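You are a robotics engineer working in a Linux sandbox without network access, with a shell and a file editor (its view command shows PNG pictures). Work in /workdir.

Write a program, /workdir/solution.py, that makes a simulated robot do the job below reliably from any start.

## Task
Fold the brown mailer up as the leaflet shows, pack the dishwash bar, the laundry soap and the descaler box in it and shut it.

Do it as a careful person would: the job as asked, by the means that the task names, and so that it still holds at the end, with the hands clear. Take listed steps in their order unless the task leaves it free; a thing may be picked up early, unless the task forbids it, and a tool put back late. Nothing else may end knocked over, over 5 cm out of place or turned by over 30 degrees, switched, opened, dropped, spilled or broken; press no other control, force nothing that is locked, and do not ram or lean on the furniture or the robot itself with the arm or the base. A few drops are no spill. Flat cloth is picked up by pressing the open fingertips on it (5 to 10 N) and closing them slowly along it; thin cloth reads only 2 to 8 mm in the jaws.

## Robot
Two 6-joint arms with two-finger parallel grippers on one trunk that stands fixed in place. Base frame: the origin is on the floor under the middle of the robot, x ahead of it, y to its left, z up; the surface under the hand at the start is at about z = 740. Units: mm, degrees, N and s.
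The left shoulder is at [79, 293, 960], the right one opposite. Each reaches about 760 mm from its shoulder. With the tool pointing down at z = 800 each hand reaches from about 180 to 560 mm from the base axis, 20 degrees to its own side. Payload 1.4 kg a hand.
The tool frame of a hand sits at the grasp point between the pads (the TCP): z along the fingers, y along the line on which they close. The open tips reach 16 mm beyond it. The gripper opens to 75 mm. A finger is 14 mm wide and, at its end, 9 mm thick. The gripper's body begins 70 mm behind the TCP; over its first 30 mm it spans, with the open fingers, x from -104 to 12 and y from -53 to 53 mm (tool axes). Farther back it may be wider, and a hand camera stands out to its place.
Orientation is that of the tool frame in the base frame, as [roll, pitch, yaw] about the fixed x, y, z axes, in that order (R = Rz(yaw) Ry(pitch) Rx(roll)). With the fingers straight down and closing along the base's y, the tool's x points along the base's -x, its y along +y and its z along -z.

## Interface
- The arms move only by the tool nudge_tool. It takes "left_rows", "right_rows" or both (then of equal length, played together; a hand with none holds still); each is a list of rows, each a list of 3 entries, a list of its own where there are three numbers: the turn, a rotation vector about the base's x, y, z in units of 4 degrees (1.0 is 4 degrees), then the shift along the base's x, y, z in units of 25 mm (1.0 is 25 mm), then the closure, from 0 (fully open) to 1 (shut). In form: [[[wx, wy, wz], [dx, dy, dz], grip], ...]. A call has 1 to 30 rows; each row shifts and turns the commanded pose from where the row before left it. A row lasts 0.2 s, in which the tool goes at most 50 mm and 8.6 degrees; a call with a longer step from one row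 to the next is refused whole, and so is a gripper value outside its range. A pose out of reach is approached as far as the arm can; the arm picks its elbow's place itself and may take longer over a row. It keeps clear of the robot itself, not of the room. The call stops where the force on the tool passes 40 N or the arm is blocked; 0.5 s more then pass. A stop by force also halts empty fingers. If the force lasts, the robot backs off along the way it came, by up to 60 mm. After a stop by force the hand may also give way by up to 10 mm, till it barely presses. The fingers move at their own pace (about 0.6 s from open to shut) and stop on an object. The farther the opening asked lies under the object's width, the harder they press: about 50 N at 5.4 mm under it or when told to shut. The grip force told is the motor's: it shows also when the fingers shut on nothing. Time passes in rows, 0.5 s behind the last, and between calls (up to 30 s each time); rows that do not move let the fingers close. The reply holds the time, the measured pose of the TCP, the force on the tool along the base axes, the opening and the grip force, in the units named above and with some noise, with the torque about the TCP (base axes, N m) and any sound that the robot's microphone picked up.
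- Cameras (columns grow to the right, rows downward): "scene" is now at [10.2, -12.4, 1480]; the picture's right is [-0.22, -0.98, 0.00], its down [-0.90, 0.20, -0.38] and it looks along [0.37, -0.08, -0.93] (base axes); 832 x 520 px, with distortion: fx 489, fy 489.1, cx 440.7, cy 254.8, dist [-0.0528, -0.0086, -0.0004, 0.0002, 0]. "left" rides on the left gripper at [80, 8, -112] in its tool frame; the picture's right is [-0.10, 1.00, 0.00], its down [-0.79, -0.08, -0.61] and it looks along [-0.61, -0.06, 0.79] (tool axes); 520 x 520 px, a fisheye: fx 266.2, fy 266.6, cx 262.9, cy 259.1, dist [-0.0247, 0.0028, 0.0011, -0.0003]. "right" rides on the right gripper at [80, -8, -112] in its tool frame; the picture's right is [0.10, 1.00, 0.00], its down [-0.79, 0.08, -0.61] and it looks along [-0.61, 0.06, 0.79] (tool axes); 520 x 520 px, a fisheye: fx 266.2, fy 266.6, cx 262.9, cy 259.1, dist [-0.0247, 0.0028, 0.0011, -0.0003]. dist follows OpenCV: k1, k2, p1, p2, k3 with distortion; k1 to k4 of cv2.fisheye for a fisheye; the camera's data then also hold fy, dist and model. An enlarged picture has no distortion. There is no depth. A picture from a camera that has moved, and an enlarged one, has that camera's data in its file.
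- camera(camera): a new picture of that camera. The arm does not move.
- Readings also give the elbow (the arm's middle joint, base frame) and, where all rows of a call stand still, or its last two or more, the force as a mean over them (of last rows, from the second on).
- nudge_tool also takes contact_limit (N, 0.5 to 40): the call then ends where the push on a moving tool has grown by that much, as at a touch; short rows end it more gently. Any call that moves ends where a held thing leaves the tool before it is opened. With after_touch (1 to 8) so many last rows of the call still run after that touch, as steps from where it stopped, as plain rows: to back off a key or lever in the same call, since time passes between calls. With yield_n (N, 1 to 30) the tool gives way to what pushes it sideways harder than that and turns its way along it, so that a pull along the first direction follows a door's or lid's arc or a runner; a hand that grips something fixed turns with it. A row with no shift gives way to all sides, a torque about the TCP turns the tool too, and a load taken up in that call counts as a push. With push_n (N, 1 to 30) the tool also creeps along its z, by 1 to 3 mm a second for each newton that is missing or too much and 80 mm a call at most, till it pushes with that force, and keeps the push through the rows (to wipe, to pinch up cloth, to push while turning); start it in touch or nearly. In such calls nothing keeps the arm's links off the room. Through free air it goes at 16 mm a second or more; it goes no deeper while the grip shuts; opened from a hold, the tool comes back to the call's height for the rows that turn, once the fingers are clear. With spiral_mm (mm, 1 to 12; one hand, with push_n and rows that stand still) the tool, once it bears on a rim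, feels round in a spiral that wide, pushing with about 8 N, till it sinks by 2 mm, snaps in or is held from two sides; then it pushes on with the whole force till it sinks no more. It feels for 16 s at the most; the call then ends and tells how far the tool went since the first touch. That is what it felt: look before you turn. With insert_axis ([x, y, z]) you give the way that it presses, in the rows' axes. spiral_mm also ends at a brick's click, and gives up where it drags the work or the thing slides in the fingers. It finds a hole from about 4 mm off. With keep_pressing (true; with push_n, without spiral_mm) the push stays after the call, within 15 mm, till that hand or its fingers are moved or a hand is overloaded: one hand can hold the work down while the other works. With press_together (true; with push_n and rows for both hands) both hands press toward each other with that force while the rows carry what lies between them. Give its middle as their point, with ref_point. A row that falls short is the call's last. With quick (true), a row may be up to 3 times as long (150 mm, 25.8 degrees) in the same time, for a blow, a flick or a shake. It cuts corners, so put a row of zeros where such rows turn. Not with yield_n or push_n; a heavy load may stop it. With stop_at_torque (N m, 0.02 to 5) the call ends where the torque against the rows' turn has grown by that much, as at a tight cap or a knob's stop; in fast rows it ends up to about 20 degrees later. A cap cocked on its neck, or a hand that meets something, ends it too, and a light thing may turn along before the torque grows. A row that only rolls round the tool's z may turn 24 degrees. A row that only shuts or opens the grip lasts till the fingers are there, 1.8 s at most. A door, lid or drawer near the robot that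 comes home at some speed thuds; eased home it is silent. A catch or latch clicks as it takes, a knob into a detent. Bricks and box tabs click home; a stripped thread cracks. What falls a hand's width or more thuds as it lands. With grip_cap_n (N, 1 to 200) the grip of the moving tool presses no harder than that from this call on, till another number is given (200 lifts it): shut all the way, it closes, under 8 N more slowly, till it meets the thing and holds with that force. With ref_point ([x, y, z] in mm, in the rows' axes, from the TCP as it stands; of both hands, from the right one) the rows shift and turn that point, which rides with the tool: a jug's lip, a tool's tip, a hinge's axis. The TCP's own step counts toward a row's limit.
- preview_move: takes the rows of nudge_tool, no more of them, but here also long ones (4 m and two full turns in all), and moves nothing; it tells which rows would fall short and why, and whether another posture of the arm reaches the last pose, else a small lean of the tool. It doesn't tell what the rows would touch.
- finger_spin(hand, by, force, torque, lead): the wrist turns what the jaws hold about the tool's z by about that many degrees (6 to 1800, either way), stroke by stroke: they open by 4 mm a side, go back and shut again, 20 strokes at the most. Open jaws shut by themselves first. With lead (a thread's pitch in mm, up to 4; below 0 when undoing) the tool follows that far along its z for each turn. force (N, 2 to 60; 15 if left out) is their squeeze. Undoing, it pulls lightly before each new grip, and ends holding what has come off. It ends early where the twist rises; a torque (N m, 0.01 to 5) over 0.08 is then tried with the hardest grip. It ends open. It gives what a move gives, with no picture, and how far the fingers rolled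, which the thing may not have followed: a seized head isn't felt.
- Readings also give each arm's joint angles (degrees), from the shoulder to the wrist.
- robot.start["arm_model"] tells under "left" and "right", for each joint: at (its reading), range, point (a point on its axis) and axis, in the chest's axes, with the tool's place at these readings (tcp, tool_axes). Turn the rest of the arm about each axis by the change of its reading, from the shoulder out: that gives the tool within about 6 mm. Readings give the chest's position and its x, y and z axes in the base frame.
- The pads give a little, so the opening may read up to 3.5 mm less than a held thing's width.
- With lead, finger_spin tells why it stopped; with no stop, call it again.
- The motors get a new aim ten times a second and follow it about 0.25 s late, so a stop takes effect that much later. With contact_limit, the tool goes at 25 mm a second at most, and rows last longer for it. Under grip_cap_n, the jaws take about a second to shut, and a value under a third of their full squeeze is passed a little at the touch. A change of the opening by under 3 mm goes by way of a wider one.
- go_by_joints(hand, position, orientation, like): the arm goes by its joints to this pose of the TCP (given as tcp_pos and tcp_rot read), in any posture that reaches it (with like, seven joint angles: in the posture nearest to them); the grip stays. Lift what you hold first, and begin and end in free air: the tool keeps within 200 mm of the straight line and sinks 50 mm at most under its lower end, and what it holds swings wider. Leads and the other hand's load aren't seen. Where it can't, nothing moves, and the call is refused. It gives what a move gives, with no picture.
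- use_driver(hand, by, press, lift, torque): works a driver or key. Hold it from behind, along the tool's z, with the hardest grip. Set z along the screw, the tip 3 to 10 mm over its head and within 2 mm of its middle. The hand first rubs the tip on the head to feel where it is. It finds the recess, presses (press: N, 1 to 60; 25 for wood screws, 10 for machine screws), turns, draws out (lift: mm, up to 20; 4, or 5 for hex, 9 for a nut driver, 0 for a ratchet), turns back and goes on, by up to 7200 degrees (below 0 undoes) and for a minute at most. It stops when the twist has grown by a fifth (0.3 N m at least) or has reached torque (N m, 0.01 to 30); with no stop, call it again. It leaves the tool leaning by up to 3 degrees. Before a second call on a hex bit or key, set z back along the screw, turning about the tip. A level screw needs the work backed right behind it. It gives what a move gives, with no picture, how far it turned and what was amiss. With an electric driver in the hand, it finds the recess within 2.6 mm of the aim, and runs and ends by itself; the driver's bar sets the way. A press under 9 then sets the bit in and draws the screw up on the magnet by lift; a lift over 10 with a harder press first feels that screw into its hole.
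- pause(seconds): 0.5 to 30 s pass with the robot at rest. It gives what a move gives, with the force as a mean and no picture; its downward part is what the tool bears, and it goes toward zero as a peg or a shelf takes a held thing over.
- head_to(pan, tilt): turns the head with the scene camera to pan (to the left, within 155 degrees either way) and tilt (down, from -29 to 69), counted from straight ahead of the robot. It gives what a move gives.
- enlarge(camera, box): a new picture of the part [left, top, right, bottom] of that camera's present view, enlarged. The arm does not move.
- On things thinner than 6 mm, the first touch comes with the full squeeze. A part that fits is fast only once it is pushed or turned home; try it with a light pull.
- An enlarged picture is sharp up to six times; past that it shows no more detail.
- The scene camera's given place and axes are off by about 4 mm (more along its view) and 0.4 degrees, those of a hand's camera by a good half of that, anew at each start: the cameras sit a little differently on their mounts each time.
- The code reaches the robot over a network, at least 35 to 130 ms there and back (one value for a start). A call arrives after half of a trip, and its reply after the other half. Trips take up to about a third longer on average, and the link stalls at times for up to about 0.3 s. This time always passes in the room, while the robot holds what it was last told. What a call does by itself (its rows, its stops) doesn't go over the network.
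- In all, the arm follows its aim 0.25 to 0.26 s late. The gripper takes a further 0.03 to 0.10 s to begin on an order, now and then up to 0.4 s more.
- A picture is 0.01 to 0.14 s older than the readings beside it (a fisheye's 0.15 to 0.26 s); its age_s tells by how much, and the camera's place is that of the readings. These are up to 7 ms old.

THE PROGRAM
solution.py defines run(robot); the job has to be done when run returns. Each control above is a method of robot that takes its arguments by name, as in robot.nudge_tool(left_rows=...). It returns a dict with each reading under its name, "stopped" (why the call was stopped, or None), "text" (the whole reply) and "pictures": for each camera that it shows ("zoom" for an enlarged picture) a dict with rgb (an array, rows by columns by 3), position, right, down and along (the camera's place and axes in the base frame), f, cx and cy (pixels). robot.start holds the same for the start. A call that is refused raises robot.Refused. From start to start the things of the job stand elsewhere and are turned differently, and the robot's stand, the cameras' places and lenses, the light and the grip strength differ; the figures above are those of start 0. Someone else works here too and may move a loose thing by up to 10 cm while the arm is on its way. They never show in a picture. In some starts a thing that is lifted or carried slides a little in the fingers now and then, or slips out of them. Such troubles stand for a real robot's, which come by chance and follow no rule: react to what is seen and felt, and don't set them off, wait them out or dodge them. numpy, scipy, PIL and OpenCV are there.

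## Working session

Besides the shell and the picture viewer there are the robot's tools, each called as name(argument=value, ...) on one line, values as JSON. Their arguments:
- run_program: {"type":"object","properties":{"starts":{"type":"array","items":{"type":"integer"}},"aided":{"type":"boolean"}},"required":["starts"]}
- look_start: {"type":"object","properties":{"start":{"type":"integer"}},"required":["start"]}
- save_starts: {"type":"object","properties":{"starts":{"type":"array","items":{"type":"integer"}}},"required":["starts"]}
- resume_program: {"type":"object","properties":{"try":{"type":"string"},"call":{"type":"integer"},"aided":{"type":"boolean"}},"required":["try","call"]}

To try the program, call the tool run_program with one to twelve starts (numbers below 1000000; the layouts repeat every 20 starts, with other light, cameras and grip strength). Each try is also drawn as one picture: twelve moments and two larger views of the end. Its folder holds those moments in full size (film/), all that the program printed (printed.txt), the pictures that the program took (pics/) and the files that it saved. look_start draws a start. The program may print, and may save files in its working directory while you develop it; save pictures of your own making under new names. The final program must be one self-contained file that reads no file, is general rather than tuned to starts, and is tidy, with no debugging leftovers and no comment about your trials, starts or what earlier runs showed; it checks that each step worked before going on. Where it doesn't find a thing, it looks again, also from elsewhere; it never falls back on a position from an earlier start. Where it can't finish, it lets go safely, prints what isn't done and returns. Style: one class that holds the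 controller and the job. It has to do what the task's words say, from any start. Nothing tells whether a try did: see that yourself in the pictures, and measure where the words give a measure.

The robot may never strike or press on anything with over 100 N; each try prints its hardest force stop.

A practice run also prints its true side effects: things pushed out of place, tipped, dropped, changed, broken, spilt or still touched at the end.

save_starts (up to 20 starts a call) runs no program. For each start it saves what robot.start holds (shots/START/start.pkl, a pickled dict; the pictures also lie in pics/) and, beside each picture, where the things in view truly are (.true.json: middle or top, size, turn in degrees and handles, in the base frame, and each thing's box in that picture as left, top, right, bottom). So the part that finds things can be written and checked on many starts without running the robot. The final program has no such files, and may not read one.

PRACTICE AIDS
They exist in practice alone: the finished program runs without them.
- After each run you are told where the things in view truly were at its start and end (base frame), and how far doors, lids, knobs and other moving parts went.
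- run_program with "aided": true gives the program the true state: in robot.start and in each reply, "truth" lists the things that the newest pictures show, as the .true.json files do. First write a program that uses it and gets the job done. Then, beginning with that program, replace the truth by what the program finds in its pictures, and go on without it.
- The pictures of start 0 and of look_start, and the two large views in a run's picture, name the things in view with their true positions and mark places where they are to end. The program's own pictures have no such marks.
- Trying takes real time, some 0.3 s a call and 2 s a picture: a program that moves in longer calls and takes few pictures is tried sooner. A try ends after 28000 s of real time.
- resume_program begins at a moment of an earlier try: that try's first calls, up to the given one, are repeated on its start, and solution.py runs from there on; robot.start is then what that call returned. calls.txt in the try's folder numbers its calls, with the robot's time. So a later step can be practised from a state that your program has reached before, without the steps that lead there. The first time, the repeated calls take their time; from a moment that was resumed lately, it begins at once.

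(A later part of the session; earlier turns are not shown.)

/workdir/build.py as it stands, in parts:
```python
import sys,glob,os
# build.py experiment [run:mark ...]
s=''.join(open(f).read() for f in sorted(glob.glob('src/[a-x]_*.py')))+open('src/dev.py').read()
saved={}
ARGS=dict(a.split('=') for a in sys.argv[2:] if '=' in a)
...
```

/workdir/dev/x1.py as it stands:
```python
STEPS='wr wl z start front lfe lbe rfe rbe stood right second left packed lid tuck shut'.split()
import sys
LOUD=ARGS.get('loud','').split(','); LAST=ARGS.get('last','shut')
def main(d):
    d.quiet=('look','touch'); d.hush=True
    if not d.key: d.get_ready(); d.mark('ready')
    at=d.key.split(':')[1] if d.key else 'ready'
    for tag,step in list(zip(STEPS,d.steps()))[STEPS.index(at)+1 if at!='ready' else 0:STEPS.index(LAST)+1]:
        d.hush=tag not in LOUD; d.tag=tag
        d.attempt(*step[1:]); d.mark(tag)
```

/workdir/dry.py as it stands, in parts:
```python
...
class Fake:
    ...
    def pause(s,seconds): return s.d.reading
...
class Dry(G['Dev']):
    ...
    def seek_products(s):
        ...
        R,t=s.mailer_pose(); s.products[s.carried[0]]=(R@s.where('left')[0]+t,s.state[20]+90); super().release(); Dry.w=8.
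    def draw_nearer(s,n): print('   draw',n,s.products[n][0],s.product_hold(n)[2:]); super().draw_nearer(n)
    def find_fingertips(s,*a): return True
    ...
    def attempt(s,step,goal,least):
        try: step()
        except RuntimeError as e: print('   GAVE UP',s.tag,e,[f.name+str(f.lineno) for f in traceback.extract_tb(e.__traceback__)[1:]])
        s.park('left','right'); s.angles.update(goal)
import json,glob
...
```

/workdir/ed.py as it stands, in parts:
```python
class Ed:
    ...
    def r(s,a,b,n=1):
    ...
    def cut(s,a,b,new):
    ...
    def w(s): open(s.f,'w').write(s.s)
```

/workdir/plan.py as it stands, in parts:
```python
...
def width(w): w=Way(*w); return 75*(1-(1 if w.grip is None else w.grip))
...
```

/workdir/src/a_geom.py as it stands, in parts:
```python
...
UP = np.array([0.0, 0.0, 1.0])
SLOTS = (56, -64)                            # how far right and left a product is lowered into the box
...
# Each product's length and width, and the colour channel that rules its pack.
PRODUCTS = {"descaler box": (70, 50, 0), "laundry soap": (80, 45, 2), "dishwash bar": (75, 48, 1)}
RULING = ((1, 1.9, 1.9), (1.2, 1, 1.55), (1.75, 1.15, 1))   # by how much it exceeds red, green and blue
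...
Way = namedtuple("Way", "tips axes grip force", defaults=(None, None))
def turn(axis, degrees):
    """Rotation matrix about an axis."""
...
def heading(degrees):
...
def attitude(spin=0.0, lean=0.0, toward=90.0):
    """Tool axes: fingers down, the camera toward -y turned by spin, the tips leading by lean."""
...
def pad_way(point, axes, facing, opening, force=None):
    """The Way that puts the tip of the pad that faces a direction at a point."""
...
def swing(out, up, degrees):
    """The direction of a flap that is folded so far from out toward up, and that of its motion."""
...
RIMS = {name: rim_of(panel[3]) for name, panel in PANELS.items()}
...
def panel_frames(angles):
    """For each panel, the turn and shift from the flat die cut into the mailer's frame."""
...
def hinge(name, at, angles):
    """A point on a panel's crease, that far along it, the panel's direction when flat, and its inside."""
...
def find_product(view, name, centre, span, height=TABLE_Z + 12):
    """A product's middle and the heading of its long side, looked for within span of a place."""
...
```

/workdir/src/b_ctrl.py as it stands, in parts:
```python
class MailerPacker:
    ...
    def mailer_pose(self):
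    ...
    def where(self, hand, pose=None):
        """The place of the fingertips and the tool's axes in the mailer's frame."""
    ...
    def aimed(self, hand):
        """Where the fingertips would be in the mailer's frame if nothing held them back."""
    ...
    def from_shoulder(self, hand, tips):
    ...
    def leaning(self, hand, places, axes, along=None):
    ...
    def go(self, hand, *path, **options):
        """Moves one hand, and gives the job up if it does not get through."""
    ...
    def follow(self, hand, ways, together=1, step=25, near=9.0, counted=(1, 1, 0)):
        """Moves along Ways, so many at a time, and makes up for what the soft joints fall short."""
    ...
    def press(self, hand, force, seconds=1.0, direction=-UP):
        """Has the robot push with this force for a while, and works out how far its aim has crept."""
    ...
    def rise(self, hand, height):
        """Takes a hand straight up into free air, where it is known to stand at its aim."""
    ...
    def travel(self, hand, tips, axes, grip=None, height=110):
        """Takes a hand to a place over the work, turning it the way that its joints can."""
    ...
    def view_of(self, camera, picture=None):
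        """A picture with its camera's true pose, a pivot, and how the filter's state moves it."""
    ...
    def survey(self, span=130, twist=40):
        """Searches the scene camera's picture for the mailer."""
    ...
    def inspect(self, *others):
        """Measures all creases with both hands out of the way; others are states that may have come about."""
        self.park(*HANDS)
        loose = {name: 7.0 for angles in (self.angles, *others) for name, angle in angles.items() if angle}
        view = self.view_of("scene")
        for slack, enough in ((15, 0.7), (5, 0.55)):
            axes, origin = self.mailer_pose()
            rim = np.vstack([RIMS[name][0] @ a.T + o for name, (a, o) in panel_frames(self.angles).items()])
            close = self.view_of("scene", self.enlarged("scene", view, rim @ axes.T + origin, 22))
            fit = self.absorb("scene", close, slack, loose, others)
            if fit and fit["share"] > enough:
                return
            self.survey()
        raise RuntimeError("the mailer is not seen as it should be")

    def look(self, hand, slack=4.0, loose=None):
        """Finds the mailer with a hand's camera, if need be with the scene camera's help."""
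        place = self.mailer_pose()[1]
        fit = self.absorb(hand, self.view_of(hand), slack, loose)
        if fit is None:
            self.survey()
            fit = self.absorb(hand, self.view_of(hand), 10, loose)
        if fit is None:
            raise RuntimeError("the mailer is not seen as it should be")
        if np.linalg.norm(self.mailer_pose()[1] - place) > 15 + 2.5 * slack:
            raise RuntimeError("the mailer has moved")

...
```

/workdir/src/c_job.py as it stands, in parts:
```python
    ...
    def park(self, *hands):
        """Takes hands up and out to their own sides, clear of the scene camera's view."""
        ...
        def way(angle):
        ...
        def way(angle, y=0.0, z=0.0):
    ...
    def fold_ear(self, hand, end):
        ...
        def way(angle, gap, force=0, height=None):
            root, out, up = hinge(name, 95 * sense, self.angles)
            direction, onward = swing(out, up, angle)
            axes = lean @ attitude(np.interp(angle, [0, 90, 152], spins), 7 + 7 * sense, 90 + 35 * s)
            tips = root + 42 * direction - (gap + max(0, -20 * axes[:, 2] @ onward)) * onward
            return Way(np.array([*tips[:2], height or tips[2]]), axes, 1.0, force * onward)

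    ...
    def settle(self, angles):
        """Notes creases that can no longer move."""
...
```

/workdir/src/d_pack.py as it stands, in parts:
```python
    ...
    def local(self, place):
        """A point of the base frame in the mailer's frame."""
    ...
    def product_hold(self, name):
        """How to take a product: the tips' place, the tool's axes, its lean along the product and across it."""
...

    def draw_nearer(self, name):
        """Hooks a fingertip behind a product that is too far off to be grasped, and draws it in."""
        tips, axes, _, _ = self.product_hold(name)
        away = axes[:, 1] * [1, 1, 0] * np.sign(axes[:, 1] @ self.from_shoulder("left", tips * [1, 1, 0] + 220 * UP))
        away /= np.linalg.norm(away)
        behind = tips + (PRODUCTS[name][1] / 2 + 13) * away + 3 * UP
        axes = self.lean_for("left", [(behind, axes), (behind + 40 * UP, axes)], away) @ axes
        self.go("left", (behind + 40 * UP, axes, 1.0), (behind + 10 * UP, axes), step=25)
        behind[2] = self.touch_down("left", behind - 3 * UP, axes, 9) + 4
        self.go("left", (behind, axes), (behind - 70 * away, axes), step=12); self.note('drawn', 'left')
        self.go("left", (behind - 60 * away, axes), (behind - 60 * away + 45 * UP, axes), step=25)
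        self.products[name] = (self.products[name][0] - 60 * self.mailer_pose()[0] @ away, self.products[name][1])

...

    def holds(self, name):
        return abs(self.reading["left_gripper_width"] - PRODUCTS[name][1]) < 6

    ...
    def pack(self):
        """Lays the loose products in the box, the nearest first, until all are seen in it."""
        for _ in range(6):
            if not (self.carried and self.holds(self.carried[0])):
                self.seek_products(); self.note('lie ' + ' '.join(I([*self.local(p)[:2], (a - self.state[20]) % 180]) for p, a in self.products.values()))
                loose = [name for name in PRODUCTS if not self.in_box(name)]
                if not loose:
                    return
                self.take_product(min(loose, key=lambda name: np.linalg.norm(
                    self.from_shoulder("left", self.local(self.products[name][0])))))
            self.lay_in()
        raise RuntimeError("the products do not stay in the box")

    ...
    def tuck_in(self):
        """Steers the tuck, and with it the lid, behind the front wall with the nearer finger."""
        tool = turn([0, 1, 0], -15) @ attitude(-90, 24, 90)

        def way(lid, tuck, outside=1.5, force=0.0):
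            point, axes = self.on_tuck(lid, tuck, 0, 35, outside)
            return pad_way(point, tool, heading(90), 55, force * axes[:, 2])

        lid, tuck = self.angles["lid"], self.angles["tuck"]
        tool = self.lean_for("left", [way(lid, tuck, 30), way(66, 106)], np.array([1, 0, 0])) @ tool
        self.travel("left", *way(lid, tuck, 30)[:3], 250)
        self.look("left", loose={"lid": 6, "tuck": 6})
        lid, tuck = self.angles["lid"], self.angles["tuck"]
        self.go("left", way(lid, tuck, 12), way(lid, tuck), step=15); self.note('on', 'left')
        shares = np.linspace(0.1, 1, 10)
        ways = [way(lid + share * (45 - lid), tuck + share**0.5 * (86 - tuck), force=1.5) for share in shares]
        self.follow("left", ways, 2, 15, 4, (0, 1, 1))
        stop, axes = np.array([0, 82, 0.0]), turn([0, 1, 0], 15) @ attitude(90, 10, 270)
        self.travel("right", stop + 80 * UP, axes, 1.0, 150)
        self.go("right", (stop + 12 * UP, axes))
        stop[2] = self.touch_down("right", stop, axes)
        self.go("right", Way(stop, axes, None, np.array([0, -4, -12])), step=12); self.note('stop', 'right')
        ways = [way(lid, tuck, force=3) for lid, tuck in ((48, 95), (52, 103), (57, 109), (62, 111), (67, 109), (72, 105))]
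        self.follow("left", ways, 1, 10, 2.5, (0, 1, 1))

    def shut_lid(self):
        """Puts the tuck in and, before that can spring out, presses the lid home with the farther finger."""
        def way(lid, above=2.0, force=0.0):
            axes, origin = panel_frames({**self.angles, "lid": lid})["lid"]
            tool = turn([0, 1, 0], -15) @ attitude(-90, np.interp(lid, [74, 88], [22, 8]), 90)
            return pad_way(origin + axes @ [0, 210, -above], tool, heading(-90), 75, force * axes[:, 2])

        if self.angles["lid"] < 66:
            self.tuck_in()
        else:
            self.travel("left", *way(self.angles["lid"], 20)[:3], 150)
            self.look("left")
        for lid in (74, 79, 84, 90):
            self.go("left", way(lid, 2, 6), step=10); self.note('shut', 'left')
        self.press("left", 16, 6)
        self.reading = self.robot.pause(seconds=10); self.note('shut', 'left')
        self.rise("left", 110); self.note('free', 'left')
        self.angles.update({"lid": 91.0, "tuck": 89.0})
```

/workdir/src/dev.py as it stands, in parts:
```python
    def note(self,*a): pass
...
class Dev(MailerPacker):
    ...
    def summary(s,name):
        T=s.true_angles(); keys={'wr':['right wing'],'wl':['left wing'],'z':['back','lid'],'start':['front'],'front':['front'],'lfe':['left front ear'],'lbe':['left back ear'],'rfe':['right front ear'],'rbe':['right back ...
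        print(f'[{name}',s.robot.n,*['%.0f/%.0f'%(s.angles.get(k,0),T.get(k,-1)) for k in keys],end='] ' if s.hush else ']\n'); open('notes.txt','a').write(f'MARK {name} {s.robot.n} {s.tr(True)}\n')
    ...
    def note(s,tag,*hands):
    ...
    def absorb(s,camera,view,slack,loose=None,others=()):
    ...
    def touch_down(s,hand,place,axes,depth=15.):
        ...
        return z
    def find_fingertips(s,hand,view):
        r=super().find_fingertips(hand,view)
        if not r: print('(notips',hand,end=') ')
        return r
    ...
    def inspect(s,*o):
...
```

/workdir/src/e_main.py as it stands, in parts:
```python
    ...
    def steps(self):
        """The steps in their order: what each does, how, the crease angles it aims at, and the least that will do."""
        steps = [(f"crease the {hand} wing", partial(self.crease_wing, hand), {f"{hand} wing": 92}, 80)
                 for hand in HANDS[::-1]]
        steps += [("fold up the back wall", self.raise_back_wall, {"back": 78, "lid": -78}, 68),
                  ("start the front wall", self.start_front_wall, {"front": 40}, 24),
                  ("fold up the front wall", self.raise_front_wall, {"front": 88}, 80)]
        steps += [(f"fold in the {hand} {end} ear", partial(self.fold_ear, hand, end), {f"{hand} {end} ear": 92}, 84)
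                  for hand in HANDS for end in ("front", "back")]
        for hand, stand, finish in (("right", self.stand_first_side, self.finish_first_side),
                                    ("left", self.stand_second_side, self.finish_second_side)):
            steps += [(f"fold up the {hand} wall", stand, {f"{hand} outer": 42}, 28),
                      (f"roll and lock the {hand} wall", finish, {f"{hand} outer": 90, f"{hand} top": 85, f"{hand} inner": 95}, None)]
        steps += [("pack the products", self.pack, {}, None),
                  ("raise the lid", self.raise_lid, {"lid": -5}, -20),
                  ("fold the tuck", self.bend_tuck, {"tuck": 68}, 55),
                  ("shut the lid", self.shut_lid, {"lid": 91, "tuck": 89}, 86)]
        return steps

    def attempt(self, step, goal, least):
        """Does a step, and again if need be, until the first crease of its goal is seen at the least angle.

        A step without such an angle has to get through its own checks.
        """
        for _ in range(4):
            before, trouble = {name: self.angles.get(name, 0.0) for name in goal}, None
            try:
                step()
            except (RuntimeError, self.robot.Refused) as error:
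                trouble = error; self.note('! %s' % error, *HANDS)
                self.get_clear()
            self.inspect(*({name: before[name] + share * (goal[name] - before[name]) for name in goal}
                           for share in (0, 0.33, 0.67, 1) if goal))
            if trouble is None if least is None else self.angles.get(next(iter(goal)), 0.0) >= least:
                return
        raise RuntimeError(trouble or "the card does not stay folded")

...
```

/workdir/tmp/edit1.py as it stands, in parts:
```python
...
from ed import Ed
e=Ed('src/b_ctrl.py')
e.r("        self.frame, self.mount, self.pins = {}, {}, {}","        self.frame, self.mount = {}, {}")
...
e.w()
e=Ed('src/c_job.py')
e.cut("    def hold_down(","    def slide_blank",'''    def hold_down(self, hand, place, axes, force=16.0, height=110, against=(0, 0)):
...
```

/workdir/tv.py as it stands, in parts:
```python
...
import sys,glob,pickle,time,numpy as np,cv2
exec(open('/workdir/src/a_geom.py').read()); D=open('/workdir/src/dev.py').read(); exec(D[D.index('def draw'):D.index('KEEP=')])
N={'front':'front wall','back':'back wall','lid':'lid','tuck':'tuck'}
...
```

```bash
cd /workdir && cat > tmp/e.py <<'E'
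from ed import Ed
Ed('src/a_geom.py').r('''{"descaler box": (70, 50, 0), "laundry soap": (80, 45, 2), "dishwash bar": (75, 48, 1)}''','''{"dishwash bar": (75, 48, 1), "laundry soap": (80, 45, 2), "descaler box": (70, 50, 0)}''').w()
Ed('src/b_ctrl.py').r('''            rim = np.vstack([RIMS[name][0] @ a.T + o for name, (a, o) in panel_frames(self.angles).items()])
''','''            rim = np.vstack([RIMS[name][0] @ a.T + o for angles in ({}, self.angles)
                             for name, (a, o) in panel_frames(angles).items()])
''').r('''rim @ axes.T + origin, 22))''','''rim @ axes.T + origin, 18))''').cut('''    def look(self''','''    def find_fingertips''','''    def look(self, hand, slack=4.0, loose=None, others=()):
        """Finds the mailer with a hand's camera, if need be with the scene camera's help."""
        place = self.mailer_pose()[1]
        fit = self.absorb(hand, self.view_of(hand), slack, loose, others)
        if fit is None:
            self.survey()
            fit = self.absorb(hand, self.view_of(hand), 10, loose, others)
        if fit is None:
            raise RuntimeError("the mailer is not seen as it should be")
        if np.linalg.norm(self.mailer_pose()[1] - place) > 15 + 2.5 * slack:
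            raise RuntimeError("the mailer has moved")

    def inspect_lid(self):
        """Measures the raised lid from the side, since the scene camera looks along its swing."""
        self.park("left")
        self.travel("right", np.array([185, 0, 115.0]), attitude(90, 15, 180), 0.0, 180)
        others = [{"lid": lid, "tuck": tuck} for lid, tuck in ((91, 89), (75, 98), (55, 75), (35, 70), (15, 68), (-5, 68), (-5, 0))]
        self.look("right", 30, {"lid": 8, "tuck": 8}, others)
        self.park("right")

''').w()
Ed('src/c_job.py').r('''            root, out, up = hinge(name, 95 * sense, self.angles)
            direction, onward = swing(out, up, angle)
''','''            wall = self.angles[end] + (force > 0) * np.interp(angle, [-10, 20, 100, 150], [0, 1, 1, 0]) * max(0, 86 - self.angles[end])
            root, out, up = hinge(name, 95 * sense, {end: wall})
            direction, onward = swing(out, up, angle)
''').r('''            tips = root + 42 * direction - (gap''','''            tips = root + np.interp(angle, [50, 90], [46, 42]) * direction - (gap''').w()
Ed('src/d_pack.py').cut('''    def draw_nearer(self''','''    def holds(self''','''    def gaps(self, name):
        """The direction across a product, and the room for a finger behind it and ahead of it."""
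        place, angle = self.products[name]
        across, steps = heading(angle + 90), np.arange(61.0)
        room = np.full(2, steps[-1])
        for other in set(PRODUCTS) - {name}:
            middle, turned = self.products[other]
            for side, sense in enumerate((-1, 1)):
                lane = (place - middle + np.outer(sense * (steps + PRODUCTS[name][1] / 2), across)
                        + np.outer([-18, 0, 18], heading(angle))[:, None])
                taken = (np.abs(lane @ turn(UP, turned))[..., :2] < np.array(PRODUCTS[other][:2]) / 2).all(2).any(0)
                room[side] = np.min(steps[taken], initial=room[side])
        return self.mailer_pose()[0].T @ across, room

    def shift_needed(self, name):
        """How a product has to be slid before it can be grasped: off its neighbour, or nearer."""
        tips, _, _, tilt = self.product_hold(name)
        across, (behind, ahead) = self.gaps(name)
        if min(behind, ahead) < 18:
            return across * np.clip((ahead - behind) / 2, -20, 20)
        if tilt > 11:
            sense = np.sign(across @ self.from_shoulder("left", tips))
            return -sense * across * np.clip((behind if sense > 0 else ahead) - 20, 0, 50)
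        return np.zeros(3)

    def slide_product(self, name, shift):
        """Slides a product under the shut fingertips, pressing so lightly that its tray stays."""
        tips, axes, _, _ = self.product_hold(name)
        top = tips + 13 * UP
        self.go("left", (top + 30 * UP, axes, 1.0), (top + 12 * UP, axes), step=25)
        top[2] = self.touch_down("left", top, axes, 9)
        force = 2 * shift / np.linalg.norm(shift) - 5 * UP
        self.go("left", Way(top, axes, force=-5 * UP), Way(top + shift, axes, force=force), step=10); self.note('slid', 'left')
        self.go("left", self.where("left"), (top + shift + 35 * UP, axes), step=25)
        self.products[name] = (self.products[name][0] + self.mailer_pose()[0] @ shift, self.products[name][1])

    def take_product(self, name):
        """Picks a product up across its width."""
        self.frame, misses = {}, 0
        for _ in range(8):
            tips, axes, lean, tilt = self.product_hold(name)
            over = tips + (45 + tilt) * UP
            self.travel("left", over, self.leaning("left", [over], axes), 0.0,
                        130 if np.linalg.norm(self.where("left")[0] - tips) > 130 else 45)
            before, view = self.products[name][0], self.view_of("left")
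            found = {other: find_product(view, other, place, 150) for other, (place, _) in self.products.items()}
            self.products.update({other: seen for other, seen in found.items() if seen}); self.note('seen %s %d %s' % (found[name], tilt, self.gaps(name)[1]), 'left')
            if found[name] is None:
                self.seek_products()
                continue
            if np.linalg.norm(found[name][0] - before) > 20:
                continue
            shift = self.shift_needed(name)
            if np.linalg.norm(shift) > 4:
                self.slide_product(name, shift)
                continue
            if self.close_on(name):
                return
            misses += 1
            if misses > 2:
                break
        raise RuntimeError(f"the {name} could not be taken")

    def close_on(self, name):
        """Lowers the fingers on both sides of a product and lifts it; False if it does not come along."""
        tips, axes, lean, _ = self.product_hold(name)
        across, room = self.gaps(name)
        play = np.clip((room - 10) / 2, 3, 11)
        tips, grip = tips + across * (play[1] - play[0]) / 2, 1 - (PRODUCTS[name][1] + play.sum()) / 75
        self.follow("left", [Way(tips + 22 * UP, axes, grip)], near=3)
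        tips[:2] = self.aimed("left")[:2]
        tips[2] += 33 * abs(axes[2, 1])
        self.go("left", (tips + 4 * UP, axes), step=12)
        height = self.touch_down("left", tips - 4 * UP, axes, 8)
        if height < tips[2] + 7:
            tips[2] = height + 2.5 - 10 * abs(axes[2, 1])
            self.go("left", (tips, axes))
            self.go("left", (tips, axes, 1.0), grip_cap_n=30); self.note('took', 'left')
            self.go("left", (tips + 40 * UP, axes), step=20)
            if self.holds(name):
                self.carried = (name, lean)
                return True
            self.go("left", (tips + 20 * UP, axes), (tips + 20 * UP, axes, grip), grip_cap_n=200)
        self.go("left", (tips + 45 * UP, axes))
        return False

''').r('''"""Lays the loose products in the box, the nearest first, until all are seen in it."""''','''"""Lays the loose products in the box, those that are easy to get at first, until all are seen in it."""''').r('''                self.take_product(min(loose, key=lambda name: np.linalg.norm(
                    self.from_shoulder("left", self.local(self.products[name][0])))))
''','''                self.take_product(min(loose, key=lambda name: (self.product_hold(name)[3] > 11, self.gaps(name)[1].min() < 18)))
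''').r('''turn([0, 1, 0], 15) @ attitude(90, 10, 270)''','''turn([0, 1, 0], 28) @ attitude(90, 17, 270)''').r('''np.array([0, 82, 0.0])''','''np.array([0, 81, 0.0])''').r('''        tool = turn([0, 1, 0], -15) @ attitude(-90, 24, 90)''','''        tool = turn([0, 1, 0], -20) @ attitude(-90, 24, 90)''').cut('''        def way(lid, above=2.0, force=0.0):''',None,'''        def way(lid, above=2.0, force=0.0):
            axes, origin = panel_frames({**self.angles, "lid": lid})["lid"]
            tool = turn([0, 1, 0], -20) @ attitude(-90, np.interp(lid, [74, 88], [22, 8]), 90)
            return pad_way(origin + axes @ [0, 210, -above], tool, heading(-90), 75, force * (axes[:, 2] - 0.3 * heading(90)))

        if self.angles["lid"] < 66:
            self.tuck_in()
        else:
            self.travel("left", *way(self.angles["lid"], 20)[:3], 150)
            self.look("left")
        self.go("left", way(74, 2, 6), way(78, 2, 6), step=10); self.note('shut', 'left')
        tips, axes = self.where("right")
        self.go("right", (tips - 130 * axes[:, 2], axes))
        self.park("right")
        for lid, force in ((84, 6), (90, 8), (92, 14)):
            self.go("left", way(lid, 2, force), step=10); self.note('shut', 'left')
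        self.press("left", 15, 6, np.array([0, -0.3, -1]))
        self.reading = self.robot.pause(seconds=10); self.note('shut', 'left')
        self.rise("left", 110); self.note('free', 'left')
        self.angles.update({"lid": 91.0, "tuck": 89.0})
''').r('''        tips, axes = self.where("right")
        self.go("right", (tips - 130 * axes[:, 2], axes))
        self.park("right")
        for lid, force''','''        tips, axes = self.where("right")
        if tips[2] < 50:
            self.go("right", (tips - 130 * axes[:, 2], axes), ([190, 90, 165], axes))
        for lid, force''').w()
Ed('src/e_main.py').r('''            self.inspect(*({name: before[name] + share * (goal[name] - before[name]) for name in goal}
                           for share in (0, 0.33, 0.67, 1) if goal))
''','''            if "tuck" in goal:
                self.inspect_lid()
            else:
                self.inspect(*({name: before[name] + share * (goal[name] - before[name]) for name in goal}
                               for share in (0, 0.33, 0.67, 1) if goal))
''').r('''{"lid": 91, "tuck": 89}, 86)''','''{"lid": 91, "tuck": 89}, 85)''').w()
Ed('dry.py').r('''    def draw_nearer(s,n): print('   draw',n,s.products[n][0],s.product_hold(n)[2:]); super().draw_nearer(n)''','''    def slide_product(s,n,d): print('   slide',n,s.products[n][0],d,s.product_hold(n)[2:]); super().slide_product(n,d)''').r('''s.park('left','right'); s.angles.update(goal)''','''s.park('left','right'); s.angles.update(goal); 'tuck' in goal and s.inspect_lid()''').w()
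Ed('src/dev.py').r("'shut':['lid']","'shut':['lid','back']").w()
E
PYTHONPATH=. python3 tmp/e.py && python3 build.py x1 && python3 dry.py 35 2 19 10 1 && python3 build.py x1 114_start4:left 114_start1:tuck 114_start2:tuck loud=shut,packed
```

```text
start 2
   DRY aims near (30, 'j5', 'j5', 3) ['finish_first_side', 'finish_side', 'lock_side']
   DRY aims near (31, 'j5', 'j5', 0) ['finish_first_side', 'finish_side', 'lock_side']
start 19
   DRY aims near (34, 'fin', 'body', 2) ['crease_wing', 'lift_edge']
   DRY aims near (32, 'fin', 'body', 2) ['crease_wing', 'lift_edge']
   DRY aims near (32, 'fin', 'body', 2) ['crease_wing', 'lift_edge']
   slide descaler box [651. 130. 752.] [ 17.5 -36.   -0. ] (38, np.float64(15.000000000000002))
start 10
   DRY aims near (29, 'j5', 'j5', 3) ['finish_first_side', 'finish_side', 'lock_side']
   DRY aims near (31, 'j5', 'j5', 0) ['finish_first_side', 'finish_side', 'lock_side']
start 1
   DRY aims near (33, 'j5', 'j5', 3) ['finish_first_side', 'finish_side', 'lock_side']
   DRY aims near (33, 'j5', 'j5', 0) ['finish_first_side', 'finish_side', 'lock_side']
resume 114_start4 414
resume 114_start1 494
resume 114_start2 488
```

resume_program(try="114_start4", call=414, aided=true)

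```text
start 4: the program ran to its end; ended at 876 s after 167 calls; force stops 0; side effects: none; picture: runs/115_start4/film.png
truly, at the start (base frame, mm): brown mailer middle [285.0, -275.0, 741.0], turned -74.0 degrees; dishwash bar middle [292.0, 187.0, 752.0], turned -98.0 degrees; brown mailer inside top [288.0, -273.0, 743.0], turned -74.0 degrees; laundry soap middle [377.0, 180.0, 752.0], turned -95.0 degrees; descaler box middle [462.0, 173.0, 752.0], turned -91.0 degrees; shelf divider middle [260.0, 347.0, 775.0], turned 0.0 degrees; shelf divider middle [310.0, 347.0, 775.0], turned 0.0 degrees; shelf divider middle [360.0, 347.0, 775.0], turned 0.0 degrees; bath cleaner card middle [196.0, 524.0, 778.0], turned -90.0 degrees; shelf divider middle [410.0, 347.0, 775.0], turned 0.0 degrees; divider holder middle [360.0, 347.0, 750.0], turned -90.0 degrees; brown mailer back wall middle [379.0, -248.0, 741.0], turned to -0.0 degrees (shut 90.0, open 0.0); brown mailer left back ear middle [341.0, -118.0, 741.0], turned to 0.0 degrees (shut 90.0, open 0.0); brown mailer lid middle [472.0, -221.0, 741.0], turned to 0.0 degrees (shut 90.0, open 0.0); shelf divider middle [460.0, 347.0, 775.0], turned 0.0 degrees; brown mailer left lid wing middle [440.0, -105.0, 741.0], turned to 0.0 degrees (shut 90.0, open 0.0)
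truly, at the end (base frame, mm): brown mailer middle [355.0, -75.0, 741.0], turned -110.0 degrees; dishwash bar middle [332.0, -137.0, 751.0], turned -18.0 degrees; brown mailer inside top [359.0, -76.0, 743.0], turned -110.0 degrees; laundry soap middle [352.0, -89.0, 751.0], turned 165.0 degrees; descaler box middle [369.0, -25.0, 751.0], turned -20.0 degrees; bath cleaner card middle [196.0, 524.0, 778.0], turned -90.0 degrees; shelf divider middle [260.0, 347.0, 775.0], turned 0.0 degrees; shelf divider middle [310.0, 347.0, 775.0], turned 0.0 degrees; shelf divider middle [360.0, 347.0, 775.0], turned 0.0 degrees; shelf divider middle [410.0, 347.0, 775.0], turned 0.0 degrees; divider holder middle [360.0, 347.0, 750.0], turned -90.0 degrees; shelf divider middle [460.0, 347.0, 775.0], turned 0.0 degrees; card holder middle [195.0, 692.0, 750.0], turned -90.0 degrees; brown mailer right wall top middle [320.0, -174.0, 805.0], turned to 89.8 degrees (shut 90.0, open 0.0); brown mailer right outer wall middle [319.0, -177.0, 773.0], turned to 89.5 degrees (shut 90.0, open 0.0); brown mailer right lid wing middle [327.0, -168.0, 779.0], turned to 89.1 degrees (shut 90.0, open 0.0)
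truly, parts that move: brown mailer back wall turns from 90 (shut) to 0 (open) degrees: -0 at the start, -0.1 to 147.6 on the way, 86.9 at the end; brown mailer left back ear turns from 90 (shut) to 0 (open) degrees: 0 at the start, -26.2 to 157.6 on the way, 89.6 at the end; brown mailer lid turns from 90 (shut) to 0 (open) degrees: 0 at the start, -123.4 to 95.2 on the way, 95.1 at the end; brown mailer left lid wing turns from 90 (shut) to 0 (open) degrees: 0 at the start, 0 to 172 on the way, 92.4 at the end; brown mailer right front ear turns from 90 (shut) to 0 (open) degrees: -0 at the start, -23.7 to 151.5 on the way, 89.5 at the end; brown mailer right wall top turns from 90 (shut) to 0 (open) degrees: 0 at the start, -0.2 to 99.2 on the way, 89.8 at the end; brown mailer right inner wall turns from 90 (shut) to 0 (open) degrees: 0 at the start, -0.1 to 112.7 on the way, 89.6 at the end; brown mailer right outer wall turns from 90 (shut) to 0 (open) degrees: 0 at the start, 0 to 90.4 on the way, 89.5 at the end
75.2 
452 follow [-1. -2. -0.] l:-265,-86,31 lag1,2,1 F-1,0,0 w65.8 
456 took l:-265,-86,6 lag1,2,-1 F0,0,1 w44.0 
460 over l:-5,-3,107 lag1,1,1 F0,-1,0 w44.0 
461 follow [ 0. -1. -0.] l:-3,-2,70 lag0,1,2 F-1,-1,0 w44.0 
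464 down l:-2,-3,12 lag1,0,0 F1,2,-1 w44.0 
469 lie -273,-3,22 -2,0,91 59,-2,90 
471 seen (array([453.8, 170.1, 752. ]), 90.0) 0 [60. 60.] l:-271,-4,52 lag2,-1,0 F0,0,0 w74.6 llw=92
472 follow [-3.  0.  0.] l:-272,-7,29 lag3,0,0 F0,0,1 w74.6 
476 took l:-271,-7,5 lag3,0,-1 F0,0,0 w48.9 
480 over l:-59,-1,110 lag2,1,3 F1,0,0 w48.9 
481 follow [-3. -0. -0.] l:-61,-3,75 lag3,0,3 F0,0,0 w48.9 
482 follow [-1. -1. -0.] l:-63,-2,75 lag2,1,3 F0,1,0 w48.9 
485 down l:-52,-3,18 lag3,1,3 F-2,-2,0 w48.9 riw=90
490 lie -51,-3,89 14,3,93 65,0,93 
[packed 495]
[lid 514 -6/-4] [tuck 542 66/69] 546 on l:-2,75,222 lag2,2,3 F2,3,3 w55.3 tf=80
547 follow [-0.  1. -0.] l:-3,46,210 lag2,2,3 F1,3,3 w55.3 l=11 tf=84
548 follow [-0. -1. -0.] l:-3,25,199 lag2,3,3 F2,3,2 w55.3 l=21
549 follow [-0. -1. -0.] l:-3,5,183 lag2,2,2 F3,3,1 w55.3 l=31 tf=83
550 follow [-0. -1. -1.] l:-3,-12,166 lag2,2,2 F1,1,1 w55.1 l=41
551 follow [-0. -1. -1.] l:-3,-26,145 lag1,1,2 F1,1,1 w55.1 l=52
555 stop r:-1,80,3 lag-15,12,7 F0,2,11 w0.3 
556 follow [-0. -4. -4.] l:-3,-23,138 lag1,-1,2 F0,-1,3 w55.5 l=54 tf=87 M=(362,-78,-112,0)
557 follow [-0. -2. -1.] l:-2,-24,136 lag2,-1,2 F3,2,1 w55.5 l=55
558 follow [-0. -1. -2.] l:-3,-25,126 lag0,-3,2 F0,-1,2 w55.5 l=59 tf=88 M=(364,-79,-112,0)
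559 follow [-0. -2.  0.] l:-3,-24,123 lag0,-1,1 F-1,-3,2 w55.5 l=60 M=(366,-80,-113,0)
560 follow [-0. -1. -0.] l:-3,-25,112 lag0,-3,0 F-1,-2,3 w55.5 l=65 tf=90 M=(367,-81,-113,0)
561 follow [-0. -1. -1.] l:-3,-27,102 lag-1,-3,0 F0,-2,1 w55.5 l=69 tf=91
562 follow [-0. -3. -2.] l:-2,-29,92 lag0,-2,1 F0,-1,1 w54.6 l=71 tf=94
563 follow [-0. -2. -1.] l:-2,-29,91 lag0,-1,1 F0,0,2 w54.6 l=72
564 follow [-0. -4. -3.] l:-1,-31,83 lag1,2,4 F0,-1,2 w54.6 l=76 tf=93
565 follow [-0. -3. -2.] l:0,-31,82 lag1,4,5 F-1,0,3 w54.6 l=77
566 follow [-0. -3. -1.] l:0,-31,81 lag2,6,5 F1,2,2 w54.7 
567 shut l:-2,-60,67 lag2,11,6 F-1,-2,1 w75.2 l=88 tf=89 M=(355,-74,-110,0)
569 shut l:-4,-62,63 lag1,8,4 F-1,-2,2 w75.2 l=93 tf=86
570 shut l:-5,-62,61 lag2,10,8 F-1,-3,8 w75.1 l=95 tf=84
571 shut l:-6,-64,59 lag7,22,13 F-1,-3,19 w75.1 
572 press -5.9 l:-6,-64,59 lag7,20,8 F-2,-2,16 w75.2 lwt=92 M=(355,-75,-110,0)
573 shut l:-6,-64,59 lag7,20,8 F-2,-2,17 w75.2 
574 free l:-7,-62,105 lag0,0,0 F2,3,0 w75.2 
[shut 581 88/95 90/87]
```

```bash
cd /workdir && cat > tmp/e.py <<'E'
from ed import Ed
Ed('src/c_job.py').r('self.settle({"back": 90.0})','self.settle({"back": 87.0})').w()
Ed('src/d_pack.py').r('1.4 * max(0, -SLOTS[0] - x)','max(0, -58 - x)').r('''        stop, axes = np.array([0, 81, 0.0]), turn([0, 1, 0], 28) @ attitude(90, 17, 270)
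        self.travel("right", stop + 80 * UP, axes, 1.0, 150)
        self.go("right", (stop + 12 * UP, axes))
''','''        stop, axes = np.array([0, 72, 0.0]), turn([0, 1, 0], 28) @ attitude(90, 17, 270)
        self.travel("right", stop + [0, 16, 80], axes, 1.0, 150)
        self.go("right", (stop + [0, 14, 14], axes), (stop + 12 * UP, axes), step=25)
''').r('((48, 95), (52, 103), (57, 109), (62, 111), (67, 109), (72, 105))','((51, 95), (55, 103), (60, 109), (65, 111), (70, 109), (75, 105))').r('share * (45 - lid)','share * (48 - lid)').r('way(74, 2, 6), way(78, 2, 6)','way(77, 2, 6), way(81, 2, 6)').r('((84, 6), (90, 8), (92, 14))','((88, 6), (94, 8), (95, 13))').r('np.interp(lid, [74, 88]','np.interp(lid, [77, 91]').r('''self.angles.update({"lid": 91.0, "tuck": 89.0})''','''self.angles.update({"lid": 94.0, "tuck": 86.0})''').r('self.angles["lid"] < 66','self.angles["lid"] < 69').w()
Ed('src/e_main.py').r('''{"lid": 91, "tuck": 89}, 85)''','''{"lid": 94, "tuck": 86}, 87)''').w()
Ed('src/b_ctrl.py').r('((91, 89), (75, 98), (55, 75)','((94, 86), (77, 98), (55, 75)').w()
Ed('dev/x1.py').r("    at=d.key","    if 'back' in d.settled: d.angles['back']=87.\n    at=d.key").w()
E
PYTHONPATH=. python3 tmp/e.py && python3 build.py x1 114_start1:tuck 114_start2:tuck loud=shut && python3 dry.py 35; python3 notes.py 115 4 500 600 look | cut -c1-200; python3 tmp/m.py 115_start4 520 541 580
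```

```text
resume 114_start1 494
resume 114_start2 488
dry 114_start1:tuck
dry 114_start2:tuck
   DRY aims near (34, 'fin', 'body', 0) ['shut_lid', 'tuck_in', 'follow']
   DRY aims near (33, 'fin', 'body', 0) ['shut_lid', 'tuck_in', 'follow']
  look 502 right 316 0.73 M 349,-78,-113 rw=89 lw=93 b=90 l=-72 lbe=90 rbe=90 f=84 lfe=90 rfe=90 ro=90 rt=83 ri=97 lo=90 lt=83 li=97
  look 514 scene 406 0.79 M 350,-80,-113 rw=90 lw=93 b=90 l=-6 lbe=90 rbe=90 f=85 lfe=90 rfe=90 ro=90 rt=83 ri=97 lo=90 lt=83 li=97
  look 516 left 376 0.88 M 349,-79,-113 rw=90 lw=92 b=90 l=-7 lbe=90 rbe=90 f=84 lfe=90 rfe=90 ro=90 rt=83 ri=97 lo=90 lt=83 li=97
  look 522 right 406 0.81 M 351,-75,-112 rw=90 lw=91 b=90 l=-7 lbe=90 rbe=90 f=84 lfe=90 rfe=90 ro=90 rt=83 ri=97 lo=90 lt=83 li=97 t=2
  look 540 right 239 0.73 M 350,-76,-113 rw=90 lw=91 b=90 l=-7 lbe=90 rbe=90 f=84 lfe=90 rfe=90 ro=90 rt=83 ri=97 lo=90 lt=83 li=97 t=66
  look 545 left 310 0.80 M 351,-78,-113 rw=90 lw=91 b=90 l=-6 lbe=90 rbe=90 f=84 lfe=90 rfe=90 ro=90 rt=83 ri=97 lo=90 lt=83 li=97 t=71
  look 579 right 300 0.80 M 349,-78,-111 rw=90 lw=91 b=90 l=88 lbe=90 rbe=90 f=83 lfe=90 rfe=90 ro=90 rt=83 ri=97 lo=90 lt=83 li=97 t=89Traceback (most recent call last):
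  File "/workdir/tmp/m.py", line 3, in <module>
    run=sorted(glob.glob(f'runs/{sys.argv[1]}*'))[0]; w=int(sys.argv[2]); ims=[Image.open(f'{run}/f{int(n):03d}.jpg') for n in sys.argv[3:]]
                                                                               ~~~~~~~~~~^^^^^^^^^^^^^^^^^^^^^^^^^^^^
    fp = builtins.open(filename, "rb")
FileNotFoundError: [Errno 2] No such file or directory: 'runs/115_start4/f541.jpg'
```

resume_program(try="114_start1", call=494, aided=true)

```text
start 1: the program ran to its end; ended at 665 s after 9 calls; force stops 5, the hardest at 46 N; side effects: parcel tray was pushed out of place; picture: runs/116_start1/film.png
truly, at the start (base frame, mm): brown mailer middle [221.0, -178.0, 741.0], turned -94.0 degrees; dishwash bar middle [232.0, 182.0, 752.0], turned -95.0 degrees; brown mailer inside top [225.0, -179.0, 743.0], turned -94.0 degrees; laundry soap middle [317.0, 180.0, 752.0], turned -91.0 degrees; descaler box middle [402.0, 178.0, 752.0], turned -88.0 degrees; picking tray middle [317.0, 180.0, 745.0], turned -91.0 degrees; brown mailer left inner wall middle [235.0, 30.0, 741.0], turned to 0.0 degrees (shut 90.0, open 0.0); brown mailer left back ear middle [326.0, -50.0, 741.0], turned to 0.0 degrees (shut 90.0, open 0.0); brown mailer left wall top middle [233.0, -4.0, 741.0], turned to 0.0 degrees (shut 90.0, open 0.0); brown mailer back wall middle [319.0, -185.0, 741.0], turned to -0.0 degrees (shut 90.0, open 0.0); brown mailer left outer wall middle [230.0, -39.0, 741.0], turned to 0.0 degrees (shut 90.0, open 0.0); brown mailer left lid wing middle [425.0, -71.0, 741.0], turned to 0.0 degrees (shut 90.0, open 0.0); brown mailer lid middle [415.0, -191.0, 741.0], turned to -0.0 degrees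 (shut 90.0, open 0.0); brown mailer left front ear middle [133.0, -38.0, 741.0], turned to 0.0 degrees (shut 90.0, open 0.0); brown mailer front wall middle [124.0, -172.0, 741.0], turned to 0.0 degrees (shut 90.0, open 0.0); brown mailer tuck flap middle [508.0, -197.0, 741.0], turned to -0.0 degrees (shut 90.0, open 0.0)
truly, at the end (base frame, mm): brown mailer middle [376.0, -163.0, 742.0], turned -104.0 degrees; dishwash bar middle [263.0, 275.0, 752.0], turned -101.0 degrees; brown mailer inside top [380.0, -164.0, 743.0], turned -104.0 degrees; laundry soap middle [354.0, 281.0, 752.0], turned -97.0 degrees; descaler box middle [426.0, 236.0, 752.0], turned -97.0 degrees; brown mailer right front ear middle [267.0, -275.0, 769.0], turned to -0.4 degrees (shut 90.0, open 0.0); brown mailer right outer wall middle [342.0, -299.0, 742.0], turned to 0.0 degrees (shut 90.0, open 0.0); brown mailer front wall middle [299.0, -144.0, 770.0], turned to 66.2 degrees (shut 90.0, open 0.0); brown mailer right wall top middle [333.0, -333.0, 742.0], turned to 0.0 degrees (shut 90.0, open 0.0); brown mailer right inner wall middle [325.0, -366.0, 742.0], turned to 0.0 degrees (shut 90.0, open 0.0); brown mailer right back ear middle [421.0, -313.0, 768.0], turned to -7.2 degrees (shut 90.0, open 0.0); brown mailer back wall middle [451.0, -182.0, 771.0], turned to 69.3 degrees (shut 90.0, open 0.0); brown mailer right lid wing middle [503.0, -295.0, 824.0], turned to 89.8 degrees (shut 90.0, open 0.0); shelf divider middle [260.0, 400.0, 775.0], turned -1.0 degrees; shelf divider middle [310.0, 399.0, 775.0], turned -1.0 degrees; shelf divider middle [360.0, 399.0, 775.0], turned -1.0 degrees
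truly, parts that move: brown mailer left inner wall turns from 90 (shut) to 0 (open) degrees: 0 at the start, -0.1 to 0.2 on the way, -0 at the end; brown mailer left back ear turns from 90 (shut) to 0 (open) degrees: 0 at the start, -21.9 to 0.2 on the way, -7.2 at the end; brown mailer left wall top turns from 90 (shut) to 0 (open) degrees: 0 at the start, -0.1 to 0.3 on the way, -0 at the end; brown mailer back wall turns from 90 (shut) to 0 (open) degrees: -0 at the start, -0.1 to 146 on the way, 69.3 at the end; brown mailer left outer wall turns from 90 (shut) to 0 (open) degrees: 0 at the start, 0 to 5.7 on the way, 0 at the end; brown mailer left lid wing turns from 90 (shut) to 0 (open) degrees: 0 at the start, 0 to 172 on the way, 93.3 at the end; brown mailer lid turns from 90 (shut) to 0 (open) degrees: -0 at the start, -123.6 to 0.2 on the way, -69.5 at the end; brown mailer left front ear turns from 90 (shut) to 0 (open) degrees: 0 at the start, 0 to 8.1 on the way, 0.1 at the end
(SHORT 489 left  (row 1: the arm is stretched; short by 38.0 mm and 6.0 degrees)) 
 489 shut ! the left hand was stopped on its way
489 ! the left hand was  l:-28,183,444 lag0,0,0 F0,-1,1 w41.0 r:-254,116,125 lag-650,57,-119 F-1,0,-1 w30.0 liw=0 lwt=0 lbe=-7 low=0 llw=93 lfe=0 bw=69 M=(376,-163,-104,0)
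(SHORT 490 right (row 1: joint 6 at its end (1 is at the shoulder); short by 34.0 mm and 6.0 degrees)) (SHORT 491 right (row 2: joint 6 at its end (1 is at the shoulder); short by 12.0 mm and 1.0 degrees)) (nofit 495 r) (nofit 496 s) (nofit 497 r) GAVE UP the mailer is not seen as it should be
497 end l:-511,-264,243 lag1,2,0 F-1,1,0 w54.8 r:186,0,115 lag1,0,0 F-1,0,1 w75.3 fw=66 rbe=-7 rlw=90
```

View /workdir/tmp/m.png

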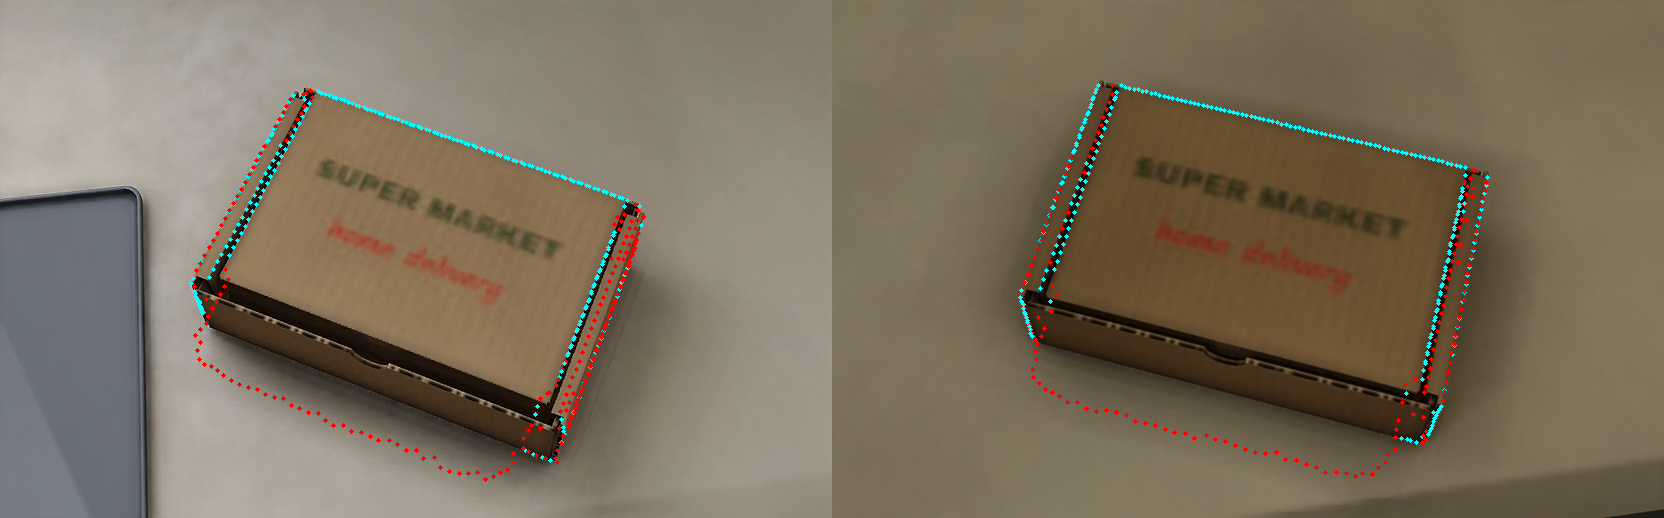

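```bash
cd /workdir && python3 build.py x1
```

```text
(no output)
```

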